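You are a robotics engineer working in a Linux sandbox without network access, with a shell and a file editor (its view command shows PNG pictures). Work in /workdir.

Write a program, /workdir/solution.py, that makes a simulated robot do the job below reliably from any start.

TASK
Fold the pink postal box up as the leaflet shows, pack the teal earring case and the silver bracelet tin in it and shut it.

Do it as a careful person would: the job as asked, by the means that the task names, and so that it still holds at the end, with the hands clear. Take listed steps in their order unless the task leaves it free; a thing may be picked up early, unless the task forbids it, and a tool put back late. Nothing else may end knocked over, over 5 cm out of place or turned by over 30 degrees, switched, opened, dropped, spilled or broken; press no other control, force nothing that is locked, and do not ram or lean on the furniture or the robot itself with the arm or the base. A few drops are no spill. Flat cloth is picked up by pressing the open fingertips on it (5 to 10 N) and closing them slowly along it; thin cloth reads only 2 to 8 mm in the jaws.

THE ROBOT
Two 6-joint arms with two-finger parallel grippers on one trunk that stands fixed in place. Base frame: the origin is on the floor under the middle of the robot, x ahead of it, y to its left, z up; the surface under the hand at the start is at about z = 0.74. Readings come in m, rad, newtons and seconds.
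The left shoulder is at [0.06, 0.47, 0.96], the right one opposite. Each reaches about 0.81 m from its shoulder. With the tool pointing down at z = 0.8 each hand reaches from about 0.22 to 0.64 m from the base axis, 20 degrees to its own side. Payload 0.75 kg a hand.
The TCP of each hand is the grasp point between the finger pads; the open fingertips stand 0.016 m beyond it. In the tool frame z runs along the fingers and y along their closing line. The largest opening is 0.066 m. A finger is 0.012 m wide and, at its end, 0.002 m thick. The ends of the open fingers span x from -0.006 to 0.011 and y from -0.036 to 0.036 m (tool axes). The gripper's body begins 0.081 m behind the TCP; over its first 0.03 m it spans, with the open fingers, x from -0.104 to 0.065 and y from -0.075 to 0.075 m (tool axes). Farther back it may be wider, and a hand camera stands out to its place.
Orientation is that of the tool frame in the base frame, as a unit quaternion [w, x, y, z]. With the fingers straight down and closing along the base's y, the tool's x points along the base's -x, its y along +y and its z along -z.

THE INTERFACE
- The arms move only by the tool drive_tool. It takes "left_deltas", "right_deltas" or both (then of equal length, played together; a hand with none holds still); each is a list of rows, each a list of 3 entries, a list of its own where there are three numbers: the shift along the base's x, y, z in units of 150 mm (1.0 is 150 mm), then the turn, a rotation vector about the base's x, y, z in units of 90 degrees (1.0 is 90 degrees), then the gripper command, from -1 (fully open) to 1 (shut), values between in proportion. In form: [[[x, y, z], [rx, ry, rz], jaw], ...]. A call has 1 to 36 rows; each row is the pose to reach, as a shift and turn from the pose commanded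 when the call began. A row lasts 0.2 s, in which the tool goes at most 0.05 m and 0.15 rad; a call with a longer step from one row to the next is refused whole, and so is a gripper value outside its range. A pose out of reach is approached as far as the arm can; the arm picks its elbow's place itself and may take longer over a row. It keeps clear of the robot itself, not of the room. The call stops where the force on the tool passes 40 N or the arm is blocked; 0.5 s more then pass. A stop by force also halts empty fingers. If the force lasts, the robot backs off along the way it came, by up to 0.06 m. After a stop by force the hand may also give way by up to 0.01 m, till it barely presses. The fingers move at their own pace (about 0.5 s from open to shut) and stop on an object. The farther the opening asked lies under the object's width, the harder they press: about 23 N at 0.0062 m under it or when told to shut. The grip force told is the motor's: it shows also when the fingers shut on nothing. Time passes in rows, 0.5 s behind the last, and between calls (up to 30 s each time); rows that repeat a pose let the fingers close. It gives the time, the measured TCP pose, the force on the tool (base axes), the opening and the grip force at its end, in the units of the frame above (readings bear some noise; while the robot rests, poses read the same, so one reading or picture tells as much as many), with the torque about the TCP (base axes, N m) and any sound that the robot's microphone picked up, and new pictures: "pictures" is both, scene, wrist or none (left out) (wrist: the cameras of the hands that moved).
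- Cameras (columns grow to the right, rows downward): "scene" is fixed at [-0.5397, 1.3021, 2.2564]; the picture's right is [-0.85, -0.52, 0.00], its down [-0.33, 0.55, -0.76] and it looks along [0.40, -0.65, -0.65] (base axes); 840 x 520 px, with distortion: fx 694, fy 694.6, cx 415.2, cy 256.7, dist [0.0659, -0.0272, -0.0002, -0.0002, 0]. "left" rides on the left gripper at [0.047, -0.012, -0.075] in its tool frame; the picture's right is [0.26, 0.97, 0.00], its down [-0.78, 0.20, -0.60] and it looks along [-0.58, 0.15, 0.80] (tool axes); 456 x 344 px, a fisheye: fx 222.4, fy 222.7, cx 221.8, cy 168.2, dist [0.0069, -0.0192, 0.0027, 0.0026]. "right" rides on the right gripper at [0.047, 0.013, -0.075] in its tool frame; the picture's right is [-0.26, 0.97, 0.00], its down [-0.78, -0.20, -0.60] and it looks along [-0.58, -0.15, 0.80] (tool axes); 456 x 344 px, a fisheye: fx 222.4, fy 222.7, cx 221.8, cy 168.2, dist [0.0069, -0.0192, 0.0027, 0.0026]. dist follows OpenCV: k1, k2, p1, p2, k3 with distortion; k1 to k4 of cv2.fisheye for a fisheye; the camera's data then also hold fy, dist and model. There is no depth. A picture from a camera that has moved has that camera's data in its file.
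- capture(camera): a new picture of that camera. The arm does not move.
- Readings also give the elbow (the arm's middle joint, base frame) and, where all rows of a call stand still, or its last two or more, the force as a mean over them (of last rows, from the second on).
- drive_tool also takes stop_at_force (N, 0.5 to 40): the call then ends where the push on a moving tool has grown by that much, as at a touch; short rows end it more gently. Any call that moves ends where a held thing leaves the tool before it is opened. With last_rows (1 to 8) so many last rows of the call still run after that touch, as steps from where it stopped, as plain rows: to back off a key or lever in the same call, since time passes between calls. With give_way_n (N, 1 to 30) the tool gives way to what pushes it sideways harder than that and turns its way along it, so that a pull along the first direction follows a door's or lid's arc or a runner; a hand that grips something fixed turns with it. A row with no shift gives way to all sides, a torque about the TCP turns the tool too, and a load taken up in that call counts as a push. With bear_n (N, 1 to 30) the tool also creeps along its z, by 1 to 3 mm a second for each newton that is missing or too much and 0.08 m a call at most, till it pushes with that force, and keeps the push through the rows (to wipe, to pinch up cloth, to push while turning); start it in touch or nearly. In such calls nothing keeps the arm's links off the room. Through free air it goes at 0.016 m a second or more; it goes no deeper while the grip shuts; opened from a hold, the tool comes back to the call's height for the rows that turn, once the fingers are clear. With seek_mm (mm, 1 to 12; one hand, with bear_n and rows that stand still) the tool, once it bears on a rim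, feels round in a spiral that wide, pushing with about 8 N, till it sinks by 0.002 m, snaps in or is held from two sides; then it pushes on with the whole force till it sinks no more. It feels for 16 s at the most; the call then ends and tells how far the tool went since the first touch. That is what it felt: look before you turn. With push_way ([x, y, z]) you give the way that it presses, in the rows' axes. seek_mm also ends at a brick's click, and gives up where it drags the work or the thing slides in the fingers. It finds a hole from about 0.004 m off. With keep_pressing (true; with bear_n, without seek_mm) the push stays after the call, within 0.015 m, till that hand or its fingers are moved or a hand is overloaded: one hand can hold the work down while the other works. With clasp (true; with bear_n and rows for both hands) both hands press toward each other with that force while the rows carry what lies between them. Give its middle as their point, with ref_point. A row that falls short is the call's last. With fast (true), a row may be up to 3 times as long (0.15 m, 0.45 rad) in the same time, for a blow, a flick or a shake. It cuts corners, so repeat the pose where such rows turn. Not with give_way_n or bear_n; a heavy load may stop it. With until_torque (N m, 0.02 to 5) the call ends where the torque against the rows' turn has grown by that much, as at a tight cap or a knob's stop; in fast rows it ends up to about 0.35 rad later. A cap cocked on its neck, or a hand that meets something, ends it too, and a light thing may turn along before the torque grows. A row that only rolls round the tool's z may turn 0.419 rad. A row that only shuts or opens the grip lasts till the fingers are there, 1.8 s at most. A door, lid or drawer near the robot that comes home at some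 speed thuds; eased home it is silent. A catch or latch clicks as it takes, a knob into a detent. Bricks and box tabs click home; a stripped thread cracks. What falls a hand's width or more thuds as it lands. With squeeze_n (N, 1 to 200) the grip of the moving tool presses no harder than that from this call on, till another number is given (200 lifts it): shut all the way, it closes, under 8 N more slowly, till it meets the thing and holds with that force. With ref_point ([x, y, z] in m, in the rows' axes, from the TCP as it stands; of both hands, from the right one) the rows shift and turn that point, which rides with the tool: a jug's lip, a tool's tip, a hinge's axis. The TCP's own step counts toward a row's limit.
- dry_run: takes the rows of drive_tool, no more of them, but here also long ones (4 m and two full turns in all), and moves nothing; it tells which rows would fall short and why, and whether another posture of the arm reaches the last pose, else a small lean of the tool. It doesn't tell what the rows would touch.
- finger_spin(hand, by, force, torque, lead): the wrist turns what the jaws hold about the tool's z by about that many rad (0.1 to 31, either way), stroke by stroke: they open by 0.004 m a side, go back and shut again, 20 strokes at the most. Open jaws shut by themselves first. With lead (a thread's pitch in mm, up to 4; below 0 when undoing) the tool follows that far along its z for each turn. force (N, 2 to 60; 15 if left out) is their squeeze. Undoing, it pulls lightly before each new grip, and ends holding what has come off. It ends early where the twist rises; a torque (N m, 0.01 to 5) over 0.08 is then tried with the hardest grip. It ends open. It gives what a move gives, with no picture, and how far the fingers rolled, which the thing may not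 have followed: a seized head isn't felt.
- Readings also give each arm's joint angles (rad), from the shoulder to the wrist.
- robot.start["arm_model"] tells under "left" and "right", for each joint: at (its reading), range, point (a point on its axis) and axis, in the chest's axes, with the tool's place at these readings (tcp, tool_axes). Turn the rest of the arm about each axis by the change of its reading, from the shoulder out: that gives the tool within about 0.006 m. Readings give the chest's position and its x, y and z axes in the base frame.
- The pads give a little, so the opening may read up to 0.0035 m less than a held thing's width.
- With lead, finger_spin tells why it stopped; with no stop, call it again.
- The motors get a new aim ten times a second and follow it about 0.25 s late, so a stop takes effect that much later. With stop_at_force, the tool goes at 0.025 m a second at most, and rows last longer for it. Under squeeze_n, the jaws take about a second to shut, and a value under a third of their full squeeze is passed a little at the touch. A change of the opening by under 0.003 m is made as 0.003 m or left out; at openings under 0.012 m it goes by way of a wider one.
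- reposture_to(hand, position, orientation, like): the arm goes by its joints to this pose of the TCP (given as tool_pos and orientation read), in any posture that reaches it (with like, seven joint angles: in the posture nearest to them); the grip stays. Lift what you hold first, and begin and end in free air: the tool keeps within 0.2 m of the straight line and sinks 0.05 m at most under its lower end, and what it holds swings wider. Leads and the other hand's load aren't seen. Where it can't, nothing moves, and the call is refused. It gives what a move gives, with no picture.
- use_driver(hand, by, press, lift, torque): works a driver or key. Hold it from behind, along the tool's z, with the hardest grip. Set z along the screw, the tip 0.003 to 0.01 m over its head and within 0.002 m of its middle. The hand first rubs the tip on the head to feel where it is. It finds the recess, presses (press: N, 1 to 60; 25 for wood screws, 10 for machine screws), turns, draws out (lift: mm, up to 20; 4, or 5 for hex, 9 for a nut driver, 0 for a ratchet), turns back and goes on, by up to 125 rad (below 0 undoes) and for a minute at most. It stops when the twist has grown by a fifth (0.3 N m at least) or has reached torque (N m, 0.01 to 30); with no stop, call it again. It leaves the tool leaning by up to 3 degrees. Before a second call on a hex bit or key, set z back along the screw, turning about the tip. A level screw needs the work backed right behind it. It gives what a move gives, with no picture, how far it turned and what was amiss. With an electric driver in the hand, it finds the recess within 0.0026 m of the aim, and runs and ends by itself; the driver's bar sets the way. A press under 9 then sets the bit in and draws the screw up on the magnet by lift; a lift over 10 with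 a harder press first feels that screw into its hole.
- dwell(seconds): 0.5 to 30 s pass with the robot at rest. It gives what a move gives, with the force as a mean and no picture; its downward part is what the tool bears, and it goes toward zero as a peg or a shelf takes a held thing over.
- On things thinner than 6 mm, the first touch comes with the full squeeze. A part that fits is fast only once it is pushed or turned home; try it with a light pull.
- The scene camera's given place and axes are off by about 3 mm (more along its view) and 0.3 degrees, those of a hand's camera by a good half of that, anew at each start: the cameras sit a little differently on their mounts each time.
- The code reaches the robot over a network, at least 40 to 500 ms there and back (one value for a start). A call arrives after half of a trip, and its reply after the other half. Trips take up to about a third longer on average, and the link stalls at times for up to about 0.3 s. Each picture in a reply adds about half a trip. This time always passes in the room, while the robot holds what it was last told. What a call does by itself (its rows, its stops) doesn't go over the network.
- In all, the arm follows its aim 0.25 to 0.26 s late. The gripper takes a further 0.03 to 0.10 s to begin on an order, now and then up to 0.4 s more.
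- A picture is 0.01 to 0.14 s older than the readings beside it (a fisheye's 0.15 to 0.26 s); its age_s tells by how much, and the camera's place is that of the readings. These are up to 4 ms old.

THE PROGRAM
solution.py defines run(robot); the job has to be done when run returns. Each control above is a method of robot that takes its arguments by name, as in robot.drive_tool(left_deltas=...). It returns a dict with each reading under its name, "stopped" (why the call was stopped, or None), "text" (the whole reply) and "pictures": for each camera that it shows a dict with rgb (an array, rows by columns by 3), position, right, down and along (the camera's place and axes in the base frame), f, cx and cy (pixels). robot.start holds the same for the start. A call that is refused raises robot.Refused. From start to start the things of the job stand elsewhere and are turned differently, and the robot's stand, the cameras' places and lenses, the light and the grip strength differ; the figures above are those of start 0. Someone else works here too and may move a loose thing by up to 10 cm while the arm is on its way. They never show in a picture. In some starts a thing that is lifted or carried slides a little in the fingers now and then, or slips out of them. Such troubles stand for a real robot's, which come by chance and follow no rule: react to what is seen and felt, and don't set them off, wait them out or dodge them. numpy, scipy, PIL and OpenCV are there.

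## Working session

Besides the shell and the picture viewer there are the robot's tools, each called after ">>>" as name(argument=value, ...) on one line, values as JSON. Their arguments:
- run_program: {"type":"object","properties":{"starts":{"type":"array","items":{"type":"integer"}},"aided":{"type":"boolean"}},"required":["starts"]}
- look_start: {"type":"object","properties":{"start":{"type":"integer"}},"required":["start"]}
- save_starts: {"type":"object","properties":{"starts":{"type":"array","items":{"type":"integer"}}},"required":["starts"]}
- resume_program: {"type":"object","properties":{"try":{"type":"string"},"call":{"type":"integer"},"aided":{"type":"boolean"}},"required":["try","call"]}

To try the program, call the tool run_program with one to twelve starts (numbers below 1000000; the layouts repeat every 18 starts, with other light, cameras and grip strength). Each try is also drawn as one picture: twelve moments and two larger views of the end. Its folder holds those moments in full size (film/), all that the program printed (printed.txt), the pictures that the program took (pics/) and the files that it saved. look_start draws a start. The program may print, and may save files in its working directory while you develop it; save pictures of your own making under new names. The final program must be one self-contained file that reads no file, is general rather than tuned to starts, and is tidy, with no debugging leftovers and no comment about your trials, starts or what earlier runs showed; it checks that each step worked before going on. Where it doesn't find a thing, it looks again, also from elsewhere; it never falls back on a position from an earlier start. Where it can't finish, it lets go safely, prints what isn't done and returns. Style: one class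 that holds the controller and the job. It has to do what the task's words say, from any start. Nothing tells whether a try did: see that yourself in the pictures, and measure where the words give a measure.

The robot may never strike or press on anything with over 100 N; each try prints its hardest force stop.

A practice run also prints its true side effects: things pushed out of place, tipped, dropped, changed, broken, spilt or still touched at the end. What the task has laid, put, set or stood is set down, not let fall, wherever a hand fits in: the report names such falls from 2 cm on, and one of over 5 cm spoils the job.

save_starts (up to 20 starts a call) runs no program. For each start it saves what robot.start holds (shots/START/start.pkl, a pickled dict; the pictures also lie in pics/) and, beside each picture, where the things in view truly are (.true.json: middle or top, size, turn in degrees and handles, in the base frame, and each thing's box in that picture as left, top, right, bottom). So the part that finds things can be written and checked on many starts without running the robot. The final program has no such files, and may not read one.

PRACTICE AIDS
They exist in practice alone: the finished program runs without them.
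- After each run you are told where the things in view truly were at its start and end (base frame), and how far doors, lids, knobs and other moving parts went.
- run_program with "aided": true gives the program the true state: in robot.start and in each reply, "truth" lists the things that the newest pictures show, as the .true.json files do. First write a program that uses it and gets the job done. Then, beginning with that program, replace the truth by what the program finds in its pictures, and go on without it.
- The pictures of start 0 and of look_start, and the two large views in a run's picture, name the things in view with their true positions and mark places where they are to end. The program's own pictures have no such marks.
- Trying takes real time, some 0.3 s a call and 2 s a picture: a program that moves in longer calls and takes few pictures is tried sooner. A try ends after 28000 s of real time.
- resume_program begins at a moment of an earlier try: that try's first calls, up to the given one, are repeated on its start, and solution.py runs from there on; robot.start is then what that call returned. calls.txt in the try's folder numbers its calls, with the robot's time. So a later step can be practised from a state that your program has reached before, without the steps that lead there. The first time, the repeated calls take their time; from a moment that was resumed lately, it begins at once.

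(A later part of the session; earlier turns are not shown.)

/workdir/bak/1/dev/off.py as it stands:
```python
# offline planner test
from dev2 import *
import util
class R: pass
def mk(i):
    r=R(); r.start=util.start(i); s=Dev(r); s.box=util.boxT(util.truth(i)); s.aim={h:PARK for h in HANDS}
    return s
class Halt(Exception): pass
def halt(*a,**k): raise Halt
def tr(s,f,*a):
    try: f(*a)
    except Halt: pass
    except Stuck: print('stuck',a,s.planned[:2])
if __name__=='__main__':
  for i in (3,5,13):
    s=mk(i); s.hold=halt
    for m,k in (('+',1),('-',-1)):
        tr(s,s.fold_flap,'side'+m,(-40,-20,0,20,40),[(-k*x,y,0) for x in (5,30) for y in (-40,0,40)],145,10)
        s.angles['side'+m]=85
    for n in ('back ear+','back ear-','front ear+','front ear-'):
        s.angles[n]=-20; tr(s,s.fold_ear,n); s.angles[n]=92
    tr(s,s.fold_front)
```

```bash
cd /workdir; cat src/e_pack.py src/e_shut.py src/f_job.py src/z_run.py
```

```text
    # ---------------------------------------------------------------- packing

    def ground(self, P):
        """Height of what lies under points: the box's floor, the pad or the desk."""
        on = [(np.abs(apply(inv(T), P))[..., :2] < half).all(-1)
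              for T, half in ((self.box, (.085, .06)), (self.pad, np.divide(PAD[:2], 2)))]
        return TABLE + np.select(on, (CARD, PAD[2]), 0)

    def locate(self, name, view, span):
        """Take an item's pose from a view, if it shows there."""
        (yaws, looks), T = ITEMS[name], self.items.get(name, self.pad)
        for reach, cell in ((span, .002), (.014, .0008)):
            top = self.ground(T[:3, 3]) + ITEM_HEIGHT
            T, contrast = match([view], [(quality, top, pieces) for quality, pieces in looks], T[:2, 3], reach,
                                np.radians(yaws), cell, .004)
        self.note('locate', name, view, T, contrast)
        if contrast > .35:
            self.items[name] = raised(T, self.ground(T[:3, 3]) - TABLE)
            self.blocks[name] = self.items[name], -np.r_[ITEM_WIDTH, ITEM_WIDTH, 0] / 2, np.r_[ITEM_WIDTH / 2, ITEM_WIDTH / 2, ITEM_HEIGHT]
        return contrast > .35

    def find(self, name):
        """Look for an item where it was last, then round that place from farther off."""
        last = self.items.get(name, self.pad)[:3, 3]
        for distance, offset in [(.22, 0), (.32, 0)] + [(.28, reach * way) for reach in (.09, .2) for way in CIRCLE[::6]]:
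            spots = self.viewpoints(apply(inv(self.box), last + offset), (distance,))
            slant = np.linalg.norm(apply(self.box @ spots.paths[:, 0], self.mount['left'][:3, 3])[:, 0, :2] - (last + offset)[:2], axis=1)
            plan = self.choose(self.box, spots._replace(costs=spots.costs + (3 * slant / distance) ** 2))
            if plan.cost < 12:
                self.travel(plan.hand, self.box @ spots.paths[plan.path, 0], OPEN, pictures='wrist')
                view = self.view(plan.hand)
                if {other: self.locate(other, view, .3) for other in ITEMS if other not in self.packed}[name]:
                    return
        raise Stuck(f'the {name} is not to be seen')

    def handling(self, places, grips, costs, touching):
        """Task of coming down with each of the grips on each of the places (item poses in the box frame)."""
        T = (places[:, None] @ grips).reshape(-1, 4, 4)
        return self.task(np.stack([raised(T, .07), T], 1), costs.ravel(), np.full(2, OPEN), [{}, {}], touching)

    def pack(self, name):
        """Set an item down on the box's floor. One that is gripped more aslant than the box allows
        comes down on an edge and turns flat between the fingers."""
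        self.blocks.pop('pad', None)
        self.find(name)
        del self.blocks[name]
        lean, ramp = np.array(list(product(range(-50, 51, 10), (0, -7, 7)))).T
        grips = by_tip(EZ * (3 + np.abs(ramp[:, None]) / 2) * MM, turn(EX, ramp) @ DOWN @ turn(EY, lean))
        turns = pose(R=turn(EZ, np.arange(0, 360, 90 if len(ITEMS[name][0]) > 1 else 15)))
        slant = (lean / 50) ** 2 + (ramp / 5) ** 2
        take = self.handling(inv(self.box) @ self.items[name] @ turns, grips, np.zeros((len(turns), len(grips))), .02)
        h = self.choose(self.box, take).hand
        effort = np.full((len(turns), len(grips)), 99.)
        order, cost = self.ranked(h, self.box, take)
        effort.flat[take.picks[order]] = cost
        change = effort.min(0) + ((lean[:, None] - lean) / 17) ** 2 + 99 * (ramp[:, None] != ramp)
        taken = [T[0, 3] for T in self.packed.values()]
        places = np.array([pose((x, .003, CARD), turn(EZ, yaw)) for yaw in (0, 180)
                           for x in ([np.clip(-np.sign(taken[0]) * .072 + taken[0], -.046, .046)] if taken else (-.036, .036))])
        put = self.handling(places, grips, np.tile(change.min(1) + slant, (len(places), 1)), .02)
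        put = put._replace(hands=[h], costs=put.costs - put.costs.min())
        path = self.arrange(put).path
        j = put.picks[path] % len(grips)
        k = change[j].argmin()
        self.note('pack', h, lean[k], lean[j], ramp[k], effort.min(0)[k])
        if effort[:, k].min() > 12:
            raise Stuck(f'the {name} is out of reach')
        self.park(OTHER[h])
        self.take(h, name, turns[effort[:, k].argmin()] @ grips[k])
        self.travel(h, self.box @ raised(put.paths[path, 1], .11), pictures='wrist')
        self.look(h)
        self.set_down(h, self.box @ put.paths[path, 1], grips[j], abs(lean[k] - lean[j]))
        if self.locate(name, self.view(h), .03):
            T = inv(self.box) @ self.items[name]
            if (np.abs(T[:2, 3] - (0, .004)) < (.054, .02)).all():
                self.packed[name] = T
                del self.blocks[name]

    def take(self, h, name, grip):
        """Look at an item from just above it, grip it and lift it."""
        before = self.items[name]
        self.travel(h, raised(before @ grip, .07), OPEN, pictures='wrist')
        seen = self.locate(name, self.view(h), .05)
        self.blocks.pop(name, None)
        off = gap(self.items[name], before)
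        off[5] = (off[5] + np.pi / 4) % (np.pi / 2) - np.pi / 4
        if not seen or np.linalg.norm(off[:2]) > .02 or abs(off[5]) > .25:
            raise Stuck(f'the {name} is not where it was')
        T = shifted(before, off) @ grip
        self.move(h, raised(T, .025))
        self.settle(h)
        self.move(h, T, .04)
        self.settle(h, 2 * MM, 1)
        self.move(h, T, .3, 0., rest=5)
        self.show('grip', h)
        if abs(self.now[h + '_grip_width'] - ITEM_WIDTH) > .008:
            raise Stuck(f'the {name} is not in the fingers')
        self.load = Load(h, name, T, grip)
        self.move(h, raised(T, .04))

    def set_down(self, h, T, grip, tilt=0):
        """Lower the load to the hand pose T, press it flat and let it go."""
        self.move(h, raised(T, .012 + ITEM_WIDTH * np.sin(np.radians(tilt)) / 2))
        self.settle(h)
        if self.now[h + '_grip_width'] < ITEM_WIDTH - .012:
            raise Stuck(f'the {self.load.name} has slipped out')
        self.move(h, T, .02, push=(0, 0, -3 - tilt / 6), rest=4)
        self.show('down', h)
        self.items[self.load.name], self.load = T @ inv(grip), None
        self.move(h, T, .3, self.now[h + '_grip_width'] + .008, rest=4)
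        self.show('free', h)
        self.move(h, raised(T, .11), pictures='wrist')

    def put_back(self):
        """Set what a hand still holds down where it was taken; what has fallen is sought under the hand."""
        h, name, source, grip = self.load
        if self.now[h + '_grip_width'] > ITEM_WIDTH - .012:
            self.move(h, raised(self.tool(h), .03), width=0.)
            self.travel(h, raised(source, .05))
            self.set_down(h, source, grip)
        else:
            self.items[name], self.load = slid(self.tool(h) @ inv(grip)), None
            self.move(h, raised(self.tool(h), .08), width=OPEN)

    # ---------------------------------------------------------------- shutting

    def touch(self, stroke, name, s, ramp, width=0., force=0., **angles):
        """Way with a fingertip on a panel's outer face, s mm from its crease, when the box has these angles."""
        F = inv(stroke.frame) @ panel_frames({**self.angles, **angles})[name]
        out, _, up = apply(F, np.array([s, 0, -1.5 if width else -3]) * MM) / MM
        return stroke.at(out, up, ramp, width, force * F[:3:2, 2], -1)

    def press_on(self, h, stroke, ways):
        """Go through ways against a spring; what the hand is held back at each is made up at the next."""
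        stroke.offset = np.zeros(2)
        for T, width, push in ways:
            self.run_stroke(h, [(pose(stroke.frame[:3, :3:2] @ stroke.offset * MM) @ T, width, push)])
            lack = (T - inv(self.box) @ self.tool(h))[:3, 3] @ stroke.frame[:3, :3:2] / MM
            stroke.offset = np.clip(stroke.offset + .6 * lack, -15, 15)
            self.note('lack', lack.round())
            self.show('push', h)

    def shut(self):
        """One hand pushes the lid over and backs the box; the other tucks the flap in and presses the lid home."""
        pusher, tucker = Stroke(CREASES['back'], (-15, 0, 15), (0,)), Stroke(CREASES['front'], (-15, 0, 15), (0, -8, 8))
        on_lid, on_flap, tucker.width = partial(self.touch, pusher, 'lid'), partial(self.touch, tucker, 'flap'), 0.

        def cup(lid):
            """One finger on the lid and the other behind the upright back wall."""
            span = (50 * np.cos(np.radians(lid)) + 10, 50 * np.sin(np.radians(lid)) + 1.5)
            return on_lid(50, np.degrees(np.arctan2(*span)), np.hypot(*span), 4, back=90, lid=lid)

        back, lid, flap = (self.angles[name] for name in ('back', 'lid', 'flap'))
        states = [{'back': max(b, back), 'lid': min(max(l, lid), 50)} for b, l in ((45, 0), (60, 2), (75, 4), (88, 20))]

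        def over():
            return [on_lid(110, 55, 20, back=back - 12), on_lid(92, 55, 20, back=back - 8)] + [
                on_lid(*way, **state) for way, state in zip(((80, 55, 20), (60, 55, 30, 1), (52, 58, 45, 2), (50, 60, 56, 4)), states)] \
                + [cup(38), cup(54)]

        swept = [{'back': 90, 'lid': a} for a in (38, 54)]
        push = self.stroke_task(pusher, over(), [{}] * 2 + states + swept, .1)
        tuck = self.stroke_task(tucker, [tucker.at(3, 50, 50)] + [on_flap(40, 35, back=90, lid=a, flap=b) for a, b in ((50, flap), (68, 106))],
                                [swept[1], swept[1], {'back': 90, 'lid': 68, 'flap': 106}, swept[0]], .03)
        plan = self.arrange(push, tuck._replace(coupling=((pusher.grid[push.picks, :1] - tucker.grid[tuck.picks, 0]) / 20) ** 2))
        h, g = plan.hand, OTHER[plan.hand]
        pusher.pick, tucker.pick = push.picks[plan.path], tuck.picks[plan.others[0]]
        self.note('shut', h, pusher.grid[pusher.pick], tucker.grid[tucker.pick])

        self.travel(g, self.box @ tucker.at(45, 110, 30)[0], OPEN, pictures='wrist')
        self.look(g)
        self.run_stroke(g, [tucker.at(20, 50, 50), tucker.at(4, 50, 50)], .1)
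        self.settle(g, 2 * MM)
        self.push[g] = self.box[:3, 1] / 2
        self.travel(h, self.box @ over()[0][0], .02)
        self.loose.update(back=(85, 90), lid=(40, 65), flap=(40, 60))
        self.box = self.box @ pose(-EY * np.clip(self.tip(g, tucker)[0] - .5, 0, 12) * MM)
        self.run_stroke(h, over()[1:3], rest=0)
        self.press_on(h, pusher, over()[3:6] + [cup(a) for a in (29, 38, 46, 54, 54)])
        self.angles.update(back=89., lid=52.)
        self.show('stop', g)
        self.run_stroke(g, [tucker.at(20, 50, 50)], .01, 0)
        self.show('free', h)
        self.run_stroke(g, [tucker.at(60, 60, 45), tucker.at(90, 130, 30)], .1, 0)
        self.inspect(.006, [g])
        for bent in (107, 111, 115):
            if self.angles['lid'] < 61:
                self.travel(g, self.box @ raised(on_flap(44, 35)[0], .04), 0.)
                self.run_stroke(g, [on_flap(44, 35, flap=self.angles['flap'] - 12)])
                self.settle(g)
                for way in [on_flap(r, 35, 0, force, flap=a) for r, force, a in ((44, 1, 62), (42, 2, 85), (38, 3, bent))]:
                    self.run_stroke(g, [way], .04, 1)
                    self.show('bend', g)
            else:
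                self.travel(g, self.box @ tucker.at(40, 90, 35)[0], 0.)
                self.run_stroke(g, [tucker.at(10, 72, 35), on_flap(36, 35, 0, 3, flap=bent)], .04)
            for lid in [a for a in (56, 62, 68, 73) if a > self.angles['lid']]:
                self.run_strokes({h: cup(lid), g: on_flap(min(38, 168 - 2 * lid), 35, 0, 3, lid=lid, flap=bent)})
                self.show('in', g)
            self.loose.update(back=(85, 90), lid=(62, 78), flap=(55, 105))
            self.angles.update(lid=72., flap=100.)
            self.run_stroke(g, [tucker.at(30, 85, 35), tucker.at(70, 130, 30)], .08, 0)
            self.inspect(.006, [g])
            if self.angles['flap'] < 82:
                self.loose.update(lid=(40, 65))
                self.run_stroke(h, [cup(52)], .04)
                self.inspect(.006, [g])
            elif self.angles['back'] + self.angles['lid'] > 157:
                break
        else:
            raise Stuck('the flap does not go in')
        self.loose.update(back=(85, 90), lid=(55, 95), flap=(40, 100))
        self.travel(g, self.box @ tucker.at(-22, 135, 30)[0], 0.)
        self.run_stroke(g, [tucker.at(-22, 95, 30)], rest=0)
        self.run_stroke(g, [tucker.at(-22, 62, 30, push=(0, -3)), tucker.at(-22, 53, 30, push=(0, -6))], .03, 12)
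        self.show('down', g)
        self.run_stroke(h, [on_lid(55, 40, 60, back=70, lid=60), on_lid(100, 40, 60, back=55, lid=55)], .08, 0)
        self.run_stroke(g, [tucker.at(-22, 70, 30), tucker.at(-10, 130, 30)], .05, 0)
        self.angles.update(lid=92., flap=86.)

    def press_lid(self):
        """Press home a lid whose flap is in."""
        stroke = Stroke(CREASES['front'], (-15, 0, 15), (10, 25, -5))
        task = self.stroke_task(stroke, [stroke.at(-22, up, width=0) for up in (110, 55)], [{}, {'lid': 90}], .03)
        plan = self.arrange(task)
        h, stroke.pick, stroke.width = plan.hand, task.picks[plan.path], 0.
        self.travel(h, self.box @ stroke.at(-22, 135)[0], 0.)
        self.loose.update(back=(60, 90), lid=(55, 95))
        self.run_stroke(h, [stroke.at(-22, 95), stroke.at(-22, 62, push=(0, -3)), stroke.at(-22, 53, push=(0, -8))], .03, 12)
        self.run_stroke(h, [stroke.at(-22, 70), stroke.at(-22, 130)], .05, 0)
        self.angles.update(lid=92., flap=86.)

    # ---------------------------------------------------------------- the job

    def recover(self):
        """After a stop: make the commands known again and draw both hands back from the card."""
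        self.sync({h: self.ik(h, self.reading(h)) for h in HANDS})
        for h in filter(self.held.get, HANDS):
            self.move(h, self.tool(h), push=-12 * EZ)
        for h in sorted(HANDS, key=self.held.get):
            T, self.held[h] = self.tool(h), False
            if self.load and self.load.hand == h:
                self.put_back()
            elif T[2, 3] < TABLE + .2:
                width = min(self.now[h + '_grip_width'] * 1.5 + .012, OPEN)
                self.follow(h, [(U, width, np.zeros(3)) for U in (T, T, raised(T @ pose(-.04 * EZ), .01), raised(T @ pose(-.06 * EZ), .06))])

    def attempt(self, what, action):
        """Whether an action ran to its end; if not, the hands are free again."""
        try:
            action()
            return True
        except Stuck as trouble:
            print(f'{what}: {trouble}')
        for _ in range(3):
            try:
                self.recover()
                return False
            except Stuck as trouble:
                print(f'drawing back: {trouble}')
        raise Stuck('the hands do not come free')

    def achieve(self, what, done, action, tries=5):
        """Do a step, and do it again until it is seen to have worked."""
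        for _ in range(tries):
            if done():
                return
            self.note('step', what)
            self.former = dict(self.angles)
            self.attempt(what, action)
            if not any(self.attempt('looking at the box', self.inspect) for _ in range(3)):
                raise Stuck('the box cannot be made out')
        if not done():
            raise Stuck(f'{what} did not work')

    def steps(self):
        """The leaflet's steps: what is to be done, the test of it, and the action."""
        def reaches(least, *names):
            return lambda: self.bent(*names) >= least

        far = sorted(((1, '+'), (-1, '-')), key=lambda side: -side[0] * self.box[0, 0])
        for k, mark in far:
            spots = [(-k * x, y, 0) for x in (5, 30, 55) for y in (-40, -20, 0, 20, 40)]
            yield 'raising a side', reaches(84.5, 'side' + mark), \
                partial(self.fold_flap, 'side' + mark, (-40, -20, 0, 20, 40), spots, 89, 153)
        for (_, mark), (ear, least, goal, first) in product(far[::-1], (('back ear', 82, 90, 163), ('front ear', 78, 85, 155))):
            yield 'turning an ear in', reaches(least, ear + mark), partial(self.fold_ear, ear + mark, goal, first)
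        yield 'lifting the inner wall', reaches(11, 'front', 'top', 'inner'), self.lift_inner
        rolled = reaches(255, 'front', 'top', 'inner')
        yield 'locking the inner wall', lambda: bool(self.locked), lambda: self.pinch_front() if rolled() else self.roll_front()
        for k, mark in far:
            spots = [(-k * x, y, 0) for x in (-10, 20, 50) for y in (140, 160, 180, 200, 220)]
            yield 'raising a wing', reaches(88, 'wing' + mark), partial(self.fold_flap, 'wing' + mark, [20 * k], spots, 95, 167)
        spots = [(x, y, 0) for x in (-30, 0, 30) for y in (135, 150, 165)]
        yield 'raising the flap', reaches(42, 'flap'), partial(self.fold_flap, 'flap', (-30, -15, 0, 15, 30), spots, 52, 104)
        yield 'raising the back wall', reaches(15, 'back'), self.raise_back
        for name in ITEMS:
            yield 'packing the ' + name, partial(self.packed.__contains__, name), partial(self.pack, name)
        yield 'shutting the lid', reaches(174, 'back', 'lid'), lambda: self.press_lid() if reaches(160, 'back', 'lid')() else self.shut()

    def work(self):
        undone = [('finding the blank',), ('folding, packing and shutting the box',)]
        try:
            self.survey()
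            undone = list(self.steps())
            while undone:
                self.achieve(*undone[0])
                del undone[0]
            print('The box is folded, packed and shut.')
        except Stuck as trouble:
            print(f'Given up: {trouble}. Not done:', ', '.join(step[0] for step in undone))
        for clear in [self.recover] * bool(undone) + [partial(self.park, h) for h in HANDS]:
            try:
                clear()
            except Stuck as trouble:
                print(f'drawing back: {trouble}')


def run(robot):
    BoxPacker(robot).work()
```

```bash
cd /workdir; cat dev/dev2.py dev/off.py dev/assemble.py dev/fv.py d.sh e.sh; ls runs | tail -12; free -m; nproc
```

```text
import sys, pickle, os, glob, time, copy
SRC=''.join(open(f).read() for f in sorted(glob.glob('/workdir/src/[a-y]_*.py')))
_p=f'/tmp/_all_{os.getpid()}.py'; open(_p,'w').write(SRC)
exec(compile(SRC,_p,'exec'))
sys.path.insert(0,'/workdir/dev')
np.set_printoptions(suppress=True,precision=3,linewidth=200)
TN={'back wall':'back','front wall':'front','left side':'side-','right side':'side+','wall top':'top','inner wall':'inner','left back ear':'back ear-','right back ear':'back ear+','left front ear':'front ear-','right front ear':'front ear+','lid':'lid','lid flap':'flap','left lid wing':'wing-','right lid wing':'wing+'}
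AB={'back ear-':'eB-','back ear+':'eB+','front ear-':'eF-','front ear+':'eF+','side-':'s-','side+':'s+','wing-':'w-','wing+':'w+'}
def flat_pose(x,y,yaw): return pose((x,y,TABLE),rot(EZ*yaw))
def fmt(v,n=0): return ','.join(f'{x:.{n}f}' for x in v)
class Dev(BoxPacker):
    """truth is only printed, never used"""
    quiet=True; tpose=None; stepno=0
    def __init__(s,robot):
        s.log=[('start',{},robot.start,None)]; s.ncall=0; s.states={}; s.fits=[]; s.shown={}; s.t0=time.time()
        if robot.start.get('t',1)==0: super().__init__(robot)
        else: s.robot=robot; s.now=robot.start
        s.T={}; s.tang={}; s.upd(robot.start); s.out=open('detail.txt','w')
    def p(s,*a): print(*a,file=s.out,flush=True)
    def upd(s,r):
        if r.get('truth'):
            s.seen={}
            for t in r['truth']:
                n=t['name'].replace('pink postal box','').strip(); s.T[n]=t
                if n in TN: s.tang[TN[n]]=t['now']; s.seen[TN[n]]=t
            if len(s.seen)>=3: s.tpose=s.fitbox()
    def titems(s):
        return {k:pose(np.array(s.T[n]['centre'])-EZ*.009,turn(EZ,s.T[n]['yaw'])) for k,n in (('case','teal earring case'),('tin','silver bracelet tin'))}
    def fitbox(s):
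        F=panel_frames(s.tang); A=np.array([F[n][:3,3] for n in s.seen]); B=np.array([t['pivot'] for t in s.seen.values()])
        a,b=A.mean(0),B.mean(0); A=A-a; B=B-b
        yaw=np.arctan2((A[:,0]*B[:,1]-A[:,1]*B[:,0]).sum(),(A[:,:2]*B[:,:2]).sum())
        p=b-rot(EZ*yaw)@a
        return flat_pose(p[0],p[1],yaw)
    def call(s,name,**k):
        r=super().call(name,**k); s.ncall+=1; s.upd(r)
        for l in r.get('text','').split('\n'):
            if l and "stops so far" not in l and not l.startswith(('left_','right_','chest','t:','left joints','right joints')) and name!='capture': s.p('   >>',s.ncall,l[:150])
        s.log.append((name,{},r,dict(tool={h:s.tool(h) for h in HANDS},box=s.box,tpose=s.tpose,tang=dict(s.tang),angles=dict(s.angles),n=s.ncall)))
        return r
    def save(s):
        s.states[s.ncall]=pickle.dumps({k:v for k,v in s.__dict__.items() if k not in('robot','log','states','sightings','lens','out','fits','t0')})
    def back(s,run,call,start=None):
        f=glob.glob(f'/workdir/runs/{run:03d}_start'+('*' if start is None else str(start)))[0]
        st=pickle.load(open(f+'/states.pkl','rb')); s.__dict__.update(pickle.loads(st[call])); s.now={k:v for k,v in s.now.items() if k!='pictures'}
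        s.lens={h:s.unpack(v) for h,v in st['lens'].items()}; s.sightings=[]; s.__dict__.setdefault('packed',{}); s.__dict__.setdefault('former',dict(s.angles)); s.__dict__.setdefault('locked',{n:89.6 for n in LINKS if n.startswith(('front','top','inner','side')) and s.clicks>1}); s.angles.update(s.locked)
        for v in s.lens.values(): v.cover=v.hidden
    def auto(s,*cands):
        t=s.now['t']
        for run,start,call in cands:
            st=pickle.load(open(glob.glob(f'/workdir/runs/{run:03d}_start{start}')[0]+'/states.pkl','rb'))
            if abs(pickle.loads(st[call])['now']['t']-t)<1.5 and np.allclose(pickle.loads(st[call])['now']['left_tool_pos'],s.now['left_tool_pos'],atol=2e-3): return s.back(run,call,start)
        raise Exception(f'no state at t={t}')
    @staticmethod
    def pack_view(v): return (v.pic,v.T,v.hand,v.q,v.hidden)
    @staticmethod
    def unpack(p):
        v=View(*p[:4]); v.hidden=p[4]; v.cover|=v.hidden; return v
    def dump(s):
        for e in s.log[1:]: e[2].pop('pictures',None); e[2].pop('truth',None)
        s.states['lens']={h:s.pack_view(v) for h,v in s.lens.items()}
        pickle.dump((s.log,s.mount),open('log.pkl','wb')); pickle.dump(s.states,open('states.pkl','wb')); pickle.dump(s.fits,open('fits.pkl','wb'))
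    def perr(s,B):
        if s.tpose is None: return ''
        d=gap(inv(s.tpose)@B,np.eye(4)); return f'{fmt(d[:3]*1e3)},{np.degrees(d[5]):.1f}'
    def note(s,what,*a):
        n=f'#{s.ncall}'
        if what=='step': s.save(); s.p(f'== {a[0]} {n} t={s.now["t"]:.0f} real={time.time()-s.t0:.0f}')
        elif what=='plan': s.p(f'plan {a[0].hand} {a[0].cost:.1f} at {fmt(s.box[:2,3],2)},{np.degrees(heading(s.box))%360:.0f}')
        elif what=='stroke': s.p(f'  stroke {fmt(a[0])} hold {fmt(apply(a[1],EZ*TIP)[:2]*1e3)} z {fmt(a[1][:3,2],1)}')
        elif what=='slide': s.p(f'slide {n} {a[0].hand} {a[0].cost:.1f} by {fmt(a[1][:2],2)},{np.degrees(a[1][2]):.0f}')
        elif what=='route':
            if a[0]>1.5: s.p(f'  route {n} cost {a[0]:.1f}')
        elif what=='sight': s.p(f'  sight {a[0].hand[0]} {a[1].share:.2f} {a[1].count}'); s.fits.append(dict(what=what,n=s.ncall,views=[s.pack_view(a[0])],fit=a[1]._asdict(),tpose=s.tpose,tang=dict(s.tang)))
        elif what=='still': s.p('still',np.array(a[0])*1e3,''.join(a[1]))
        elif what=='calib': s.p(f'calib {n} rms {np.sqrt(np.mean(a[0]**2)):.2f} box {s.perr(s.box)}',*[h[0]+' '+fmt(np.degrees(s.calib[h][:6]),1) for h in HANDS])
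        elif what=='marks': s.p(f'pad {fmt(a[0][:2,3],3)} {a[1]:.2f} leaflet {fmt(a[2][:2,3],3)},{np.degrees(heading(a[2])):.0f} {a[3]:.2f}')
        elif what in('look','inspect'):
            V,f=a; B=V[0].T@inv(f.cameras[0])@f.box if what=='look' else f.box
            ang=' '.join(f'{AB.get(k,k)}={v:.0f}'+(f'({s.tang[k]:.0f})' if k in s.tang else '')+('!' if abs(v-s.tang.get(k,v))>4 else '') for k,v in f.angles.items() if k in s.loose or what=='inspect' and abs(v-s.tang.get(k,v))>2.5)
            s.p(f'  {what} {n} {V[0].hand[0] if what=="look" else ""} sh {f.share:.2f} n {f.count} err {s.perr(B)} {ang}')
            s.fits.append(dict(what=what,n=s.ncall,views=[s.pack_view(v) for v in V],fit=f._asdict(),tpose=s.tpose,tang=dict(s.tang),box=s.box,angles=dict(s.angles),loose=dict(s.loose)))
        elif what=='locate':
            t=s.T.get({'earring case':'teal earring case','bracelet tin':'silver bracelet tin'}[a[0]])
            s.p(f'  locate {n} {a[0][-4:]} {a[3]:.2f} at {fmt(a[2][:2,3],3)}',f"err {fmt((a[2][:2,3]-t['centre'][:2])*1e3)},{(np.degrees(heading(a[2]))-t['yaw']+45)%90-45:.0f}" if t else '')
            s.fits.append(dict(what=what,n=s.ncall,name=a[0],views=[s.pack_view(a[1])],T=a[2],contrast=a[3],truth=t))
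        else: s.p(what,n,*a)
    def recover(s):
        import traceback; s.p('RECOVER',s.ncall,sys.exc_info()[1],[x.name for x in traceback.extract_tb(sys.exc_info()[2])[1:]]); super().recover()
    def show(s,label,h=None,y=0,cam=None):
        if s.quiet is True or s.quiet and label not in s.quiet or s.tpose is None: return
        for c in (cam or h or 'scene').split(): s.call('capture',camera=c)
        b=s.T.get('',{})
        txt=f"    {label:6s}#{s.ncall} box {s.perr(s.box)}"+(f" t{b['tilt']}" if b.get('tilt') else '')+' '+' '.join(f'{AB.get(k,k)}={v:.0f}' for k,v in s.tang.items() if abs(v-s.shown.get(k,0))>.8)
        s.shown.update({k:v for k,v in s.tang.items() if abs(v-s.shown.get(k,0))>.8})
        if h:
            T=inv(s.tpose)@s.tool(h); x=(4.5-5.5*np.tanh(8*T[2,0]))*MM
            txt+=f" | {h[0]} {fmt(apply(T,[x,y,TIP])*1000,1)} F {fmt(s.box[:3,:3].T@s.now[h+'_contact_force'])} w{s.now[h+'_grip_width']*1000:.0f}"
        s.p(txt)
    def work(s):
        super().work(); s.save(); s.p('END',s.ncall,'t',s.now['t'],'real',round(time.time()-s.t0))
    def go(s,first=0,last=99,tries=5):
        for k,step in enumerate(s.steps()):
            if first<=k<=last: s.stepno=k; s.achieve(*step,tries=tries)
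        s.save(); s.p('END',s.ncall,'t',s.now['t'],'real',round(time.time()-s.t0))
def main(robot,f):
    s=Dev(robot)
    try: f(s)
    except Stuck as e:
        import traceback; s.p('STUCK',s.ncall,e,[(x.name,x.lineno) for x in traceback.extract_tb(e.__traceback__)[2:]]); print('STUCK',e)
    finally: s.dump()
from dev2 import *
def restore(run,call,start):
    class R: start={'t':1}
    os.chdir('/tmp'); s=Dev(R); s.back(run,call,start); s.out=sys.stdout; return s
import glob,re,sys
src=''.join(open(f).read() for f in sorted(glob.glob('/workdir/src/*.py')))
src=re.sub(r'^ *self\.(show|note)\(.*\)\n','',src,flags=re.M)
open(sys.argv[1] if len(sys.argv)>1 else '/workdir/solution.py','w').write(src)
compile(src,'s','exec'); print(src.count('\n'),'lines')
# fv.py run,start,call ... : pictures of fits with the model's edges (green: found, red: not)
from off import *
import util
def load(run,st): return pickle.load(open(f'/workdir/runs/{run:03d}_start{st}/fits.pkl','rb'))
def draw(v,box,angles,T,label,k=1.4):
    im=v.pic['rgb'].copy(); im[v.cover>0]=(im[v.cover>0]*.6+[0,0,50]).astype(np.uint8); im=cv2.resize(im,None,fx=k,fy=k,interpolation=cv2.INTER_CUBIC)
    i,P,uv,nrm,ends=v.edges(box_frames(box,angles),T)
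    if len(uv):
        off,st=v.steps(uv,nrm,ends,2); hit=st[:,np.abs(off)<=1.5].max(1)>.35
        for u,hh,e in zip(uv,hit,ends): cv2.circle(im,tuple(np.int32(((u+.5)*k-.5)*8).tolist()),12 if e else 6,(0,255,0) if hh else (255,0,0) if e else (0,0,255),-1,cv2.LINE_AA,3)
    cv2.putText(im,label,(4,16),0,.55,(255,255,0),1,cv2.LINE_AA); return im
if __name__=='__main__':
    ims=[]
    for a in sys.argv[1:]:
        run,st,n=map(int,a.split(','))
        for f in load(run,st):
            if f['n']==n and f['what'] in('look','inspect'):
                for v,T in zip(f['views'],f['fit']['cameras']): ims.append(draw(Dev.unpack(v),f['fit']['box'],f['fit']['angles'],T,f"{st} #{n} {f['fit']['share']:.2f}"))
    util.sheet('viz',ims,cols=2 if len(ims)<5 else 3,scale=1 if len(ims)<5 else .8)
#!/bin/bash
# d.sh RUN [START] : detail of a run
d=$(ls -d /workdir/runs/$(printf %03d $1)_start${2:-*} | head -1); cut -c1-${W:-175} $d/detail.txt; tail -n 6 $d/printed.txt | cut -c1-200
#!/bin/bash
# e.sh RUN START FROMPATTERN [N lines]
./d.sh $1 $2 | grep -v "sight\|^wary\|^edge" | sed 's/top=90(8.)! inner=\(89\|90\)(9.)!//' | sed -n "/$3/,\$p" | head -${4:-60} | cut -c1-${W:-150}
079_start10
080_start4
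081_start10
082_start10
083_start10
084_start4
085_start20
085_start21
085_start23
085_start24
085_start29
085_start31
               total        used        free      shared  buff/cache   available
Mem:            3984         341        3278          13         593        3643
Swap:              0           0           0
2
```

```bash
cd /workdir; for s in 20 23; do echo "--- $s"; grep -n "look \|RECOVER\|==" runs/085_start$s/detail.txt | awk '/sh 0\.[0-5]/ || /RECOVER/' | cut -c1-150 | head -20; done; echo; for s in 21 24 31; do echo "--- $s"; grep -n "look \|inspect" runs/085_start$s/detail.txt | awk '/sh 0\.[0-6]/' | cut -c1-150 | head -20; done; cat dev/util.py | head -50
```

```text
--- 20
32:  look #27 r sh 0.02 n 2 err 1,5,-0,-1.1 
33:RECOVER 27 None []
40:  look #37 r sh 0.14 n 10 err 1,5,0,-1.6 
41:RECOVER 37 None []
71:  look #46 r sh 0.50 n 60 err -1,5,0,-2.0 
120:  look #98 r sh 0.46 n 73 err -7,4,4,-0.8 
165:  look #189 r sh 0.58 n 105 err 0,-0,4,-1.8 
220:  look #257 r sh 0.39 n 101 err 2,1,2,-1.7 
221:RECOVER 257 None []
256:  look #311 r sh 0.43 n 52 err 1,-2,4,-1.0 
257:RECOVER 311 None []
263:  look #327 r sh 0.34 n 34 err -1,2,1,-1.9 
264:RECOVER 327 None []
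270:  look #344 r sh 0.23 n 22 err -7,4,0,-2.3 
271:RECOVER 344 None []
277:  look #358 r sh 0.22 n 20 err -6,4,-0,-1.9 
278:RECOVER 358 None []
287:  look #373 r sh 0.25 n 22 err -7,2,-0,-2.3 
288:RECOVER 373 None []
305:RECOVER 382 None []
--- 23
98:  look #87 l sh 0.52 n 57 err 3,-3,-0,1.4 
99:  look #90 r sh 0.38 n 38 err 7,-4,-0,1.3 
100:RECOVER 90 None []
146:  look #110 l sh 0.56 n 53 err 3,-2,0,1.2 
147:  look #113 r sh 0.43 n 42 err 5,-5,-0,1.3 
148:RECOVER 113 None []
168:  look #123 l sh 0.53 n 63 err 2,-5,-1,1.0 
169:  look #127 r sh 0.30 n 28 err 6,-5,-0,1.0 
170:RECOVER 127 None []
271:  look #151 r sh 0.35 n 36 err 7,-4,-1,0.9 
272:RECOVER 151 None []
302:  look #162 l sh 0.55 n 75 err 9,3,-2,1.2 
303:  look #166 r sh 0.50 n 37 err 8,-3,-0,1.6 
315:  look #187 l sh 0.42 n 48 err 4,-3,-0,1.4 
316:RECOVER 187 None []
327:  look #202 l sh 0.34 n 39 err 4,-5,-0,1.4 
328:RECOVER 202 None []
337:  look #217 l sh 0.42 n 60 err 4,-3,-0,1.1 
338:RECOVER 217 None []
372:  look #231 l sh 0.33 n 43 err 4,-4,-0,1.2 

--- 21
46:  look #62 r sh 0.57 n 50 err 3,1,1,0.1 
58:  look #87 r sh 0.57 n 99 err 6,2,0,-0.2 
65:  look #110 l sh 0.62 n 33 err 7,-1,0,0.7 
92:  look #202 l sh 0.64 n 37 err 4,-2,-0,0.1 top=7(11) inner=7(4)
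98:  look #214 l sh 0.67 n 132 err 4,-1,-0,0.2 
120:  look #314 r sh 0.66 n 62 err 5,-2,1,0.2 
122:  look #322 r sh 0.62 n 57 err 9,-2,0,1.1 w-=31(32)
161:  look #423 r sh 0.44 n 109 err 3,-3,-0,0.1 
170:  look #449 r sh 0.47 n 111 err 3,-3,-0,0.2 
178:  look #470 r sh 0.48 n 83 err 3,-4,-0,0.3 
--- 24
65:  look #115 l sh 0.62 n 38 err -1,-5,0,0.4 
90:  look #200 l sh 0.69 n 40 err -4,-3,-0,0.6 
92:  look #208 l sh 0.66 n 27 err -6,-2,0,0.6 top=8(12) inner=8(4)!
122:  look #290 r sh 0.10 n 7 err -16,-11,0,-2.2 
129:  look #304 r sh 0.21 n 12 err -6,-7,0,0.3 
136:  look #320 r sh 0.21 n 15 err -4,-16,2,0.7 
143:  look #334 r sh 0.18 n 25 err -0,-8,0,0.8 
150:  look #348 r sh 0.17 n 24 err 0,-10,0,0.4 
--- 31
45:  look #47 l sh 0.69 n 48 err 0,-2,1,-0.2 
46:  look #52 r sh 0.46 n 48 err 2,-1,-0,-0.3 
51:  inspect #71  sh 0.69 n 266 err 1,0,0,-0.4 s+=16(18) eF+=2(-1) eB+=-1(0)
64:  look #87 r sh 0.69 n 75 err -0,-1,0,-0.0 
77:  inspect #99  sh 0.68 n 230 err 1,0,0,-0.5 s+=14(18)! eF+=4(-1)! eB+=1(0)
86:  look #110 l sh 0.60 n 64 err 1,0,1,-1.0 
87:  look #115 r sh 0.30 n 31 err 3,2,0,-0.9 
115:  inspect #134  sh 0.67 n 247 err -2,1,0,0.0 front=9(0)! top=-11(-0)! inner=-11(0)! eF+=4(-1)!
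118:  look #135 r sh 0.60 n 66 err -0,4,0,0.4 
142:  look #189 l sh 0.69 n 34 err 0,-1,-0,-0.5 
168:  look #287 l sh 0.68 n 36 err -2,2,1,-0.1 top=7(13)! inner=7(1)!
188:  look #350 l sh 0.64 n 44 err 1,-0,0,0.0 
191:  look #361 r sh 0.53 n 54 err 1,-3,1,1.0 w-=38(38)
202:  look #383 l sh 0.52 n 34 err 0,-3,0,0.0 
275:  look #560 r sh 0.47 n 98 err -1,-1,1,-0.3 
307:  look #630 l sh 0.69 n 237 err 0,1,1,-0.3 
import cv2, numpy as np, json, pickle
from scipy.spatial.transform import Rotation as Rot
np.set_printoptions(suppress=True,precision=4,linewidth=200)
def start(i): return pickle.load(open(f'/workdir/shots/{i}/start.pkl','rb'))
def truth(i):
    T={}
    for c in ['scene','left','right']:
        for t in json.load(open(f'/workdir/shots/{i}/pics/000_{c}.true.json'))['things']: T[t['name']]=t
    return T
def camT(p):
    T=np.eye(4); R=np.column_stack([p['right'],p['down'],p['along']]); u,_,v=np.linalg.svd(R); T[:3,:3]=u@v; T[:3,3]=p['position']; return T
def proj(p,P,T=None):
    T=camT(p) if T is None else T
    Q=(np.asarray(P)-T[:3,3])@T[:3,:3]
    k=np.asarray(p['dist'])
    if p['model']=='fisheye':
        r=np.hypot(Q[...,0],Q[...,1])+1e-12; th=np.arctan2(r,Q[...,2]); t2=th*th
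        s=th*(1+t2*(k[0]+t2*(k[1]+t2*(k[2]+t2*k[3]))))/r
        x,y=Q[...,0]*s,Q[...,1]*s
    else:
        a,b=Q[...,0]/Q[...,2],Q[...,1]/Q[...,2]; r2=a*a+b*b
        s=1+r2*(k[0]+r2*(k[1]+r2*k[4]))
        x=a*s+2*k[2]*a*b+k[3]*(r2+2*a*a); y=b*s+k[2]*(r2+2*b*b)+2*k[3]*a*b
    return np.stack([p['f']*x+p['cx'],p['fy']*y+p['cy']],-1)
def boxT(T):
    b=T['pink postal box']
    # yaw from far pivots
    a=np.radians(b['yaw']); M=np.eye(4); M[:3,:3]=Rot.from_rotvec([0,0,a]).as_matrix(); M[:3,3]=[b['centre'][0],b['centre'][1],0.74]
    return M
def rectify(p,M,x0=-.17,x1=.17,y0=-.21,y1=.31,res=.0005,z=.003,T=None):
    X,Y=np.meshgrid(np.arange(x0,x1,res),np.arange(y1,y0,-res))
    P=np.stack([X,Y,np.full_like(X,z)],-1)@M[:3,:3].T+M[:3,3]
    uv=proj(p,P,T).astype(np.float32)
    return cv2.remap(p['rgb'],uv[...,0],uv[...,1],cv2.INTER_CUBIC)
def save(n,rgb): cv2.imwrite(f'/workdir/pics/{n}.png',rgb[...,::-1])
import glob
def lastrun(): return sorted(glob.glob('/workdir/runs/*'))[-1]
def load(run=None): return pickle.load(open((run or lastrun())+'/log.pkl','rb'))
def sheet(name,ims,cols=4,scale=1):
    ims=[cv2.resize(i,None,fx=scale,fy=scale,interpolation=cv2.INTER_CUBIC if scale>1 else cv2.INTER_AREA) if scale!=1 else i for i in ims]
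    h=max(i.shape[0] for i in ims); w=max(i.shape[1] for i in ims)
    rows=(len(ims)+cols-1)//cols; S=np.zeros((rows*h,cols*w,3),np.uint8)
    for k,i in enumerate(ims): S[k//cols*h:k//cols*h+i.shape[0],k%cols*w:k%cols*w+i.shape[1]]=i
    save(name,S)
```

```bash
cd /workdir/dev; python3 fv.py 85,20,27 85,20,257 85,20,344 85,23,127 85,23,202 85,31,115
```

```text
(no output)
```

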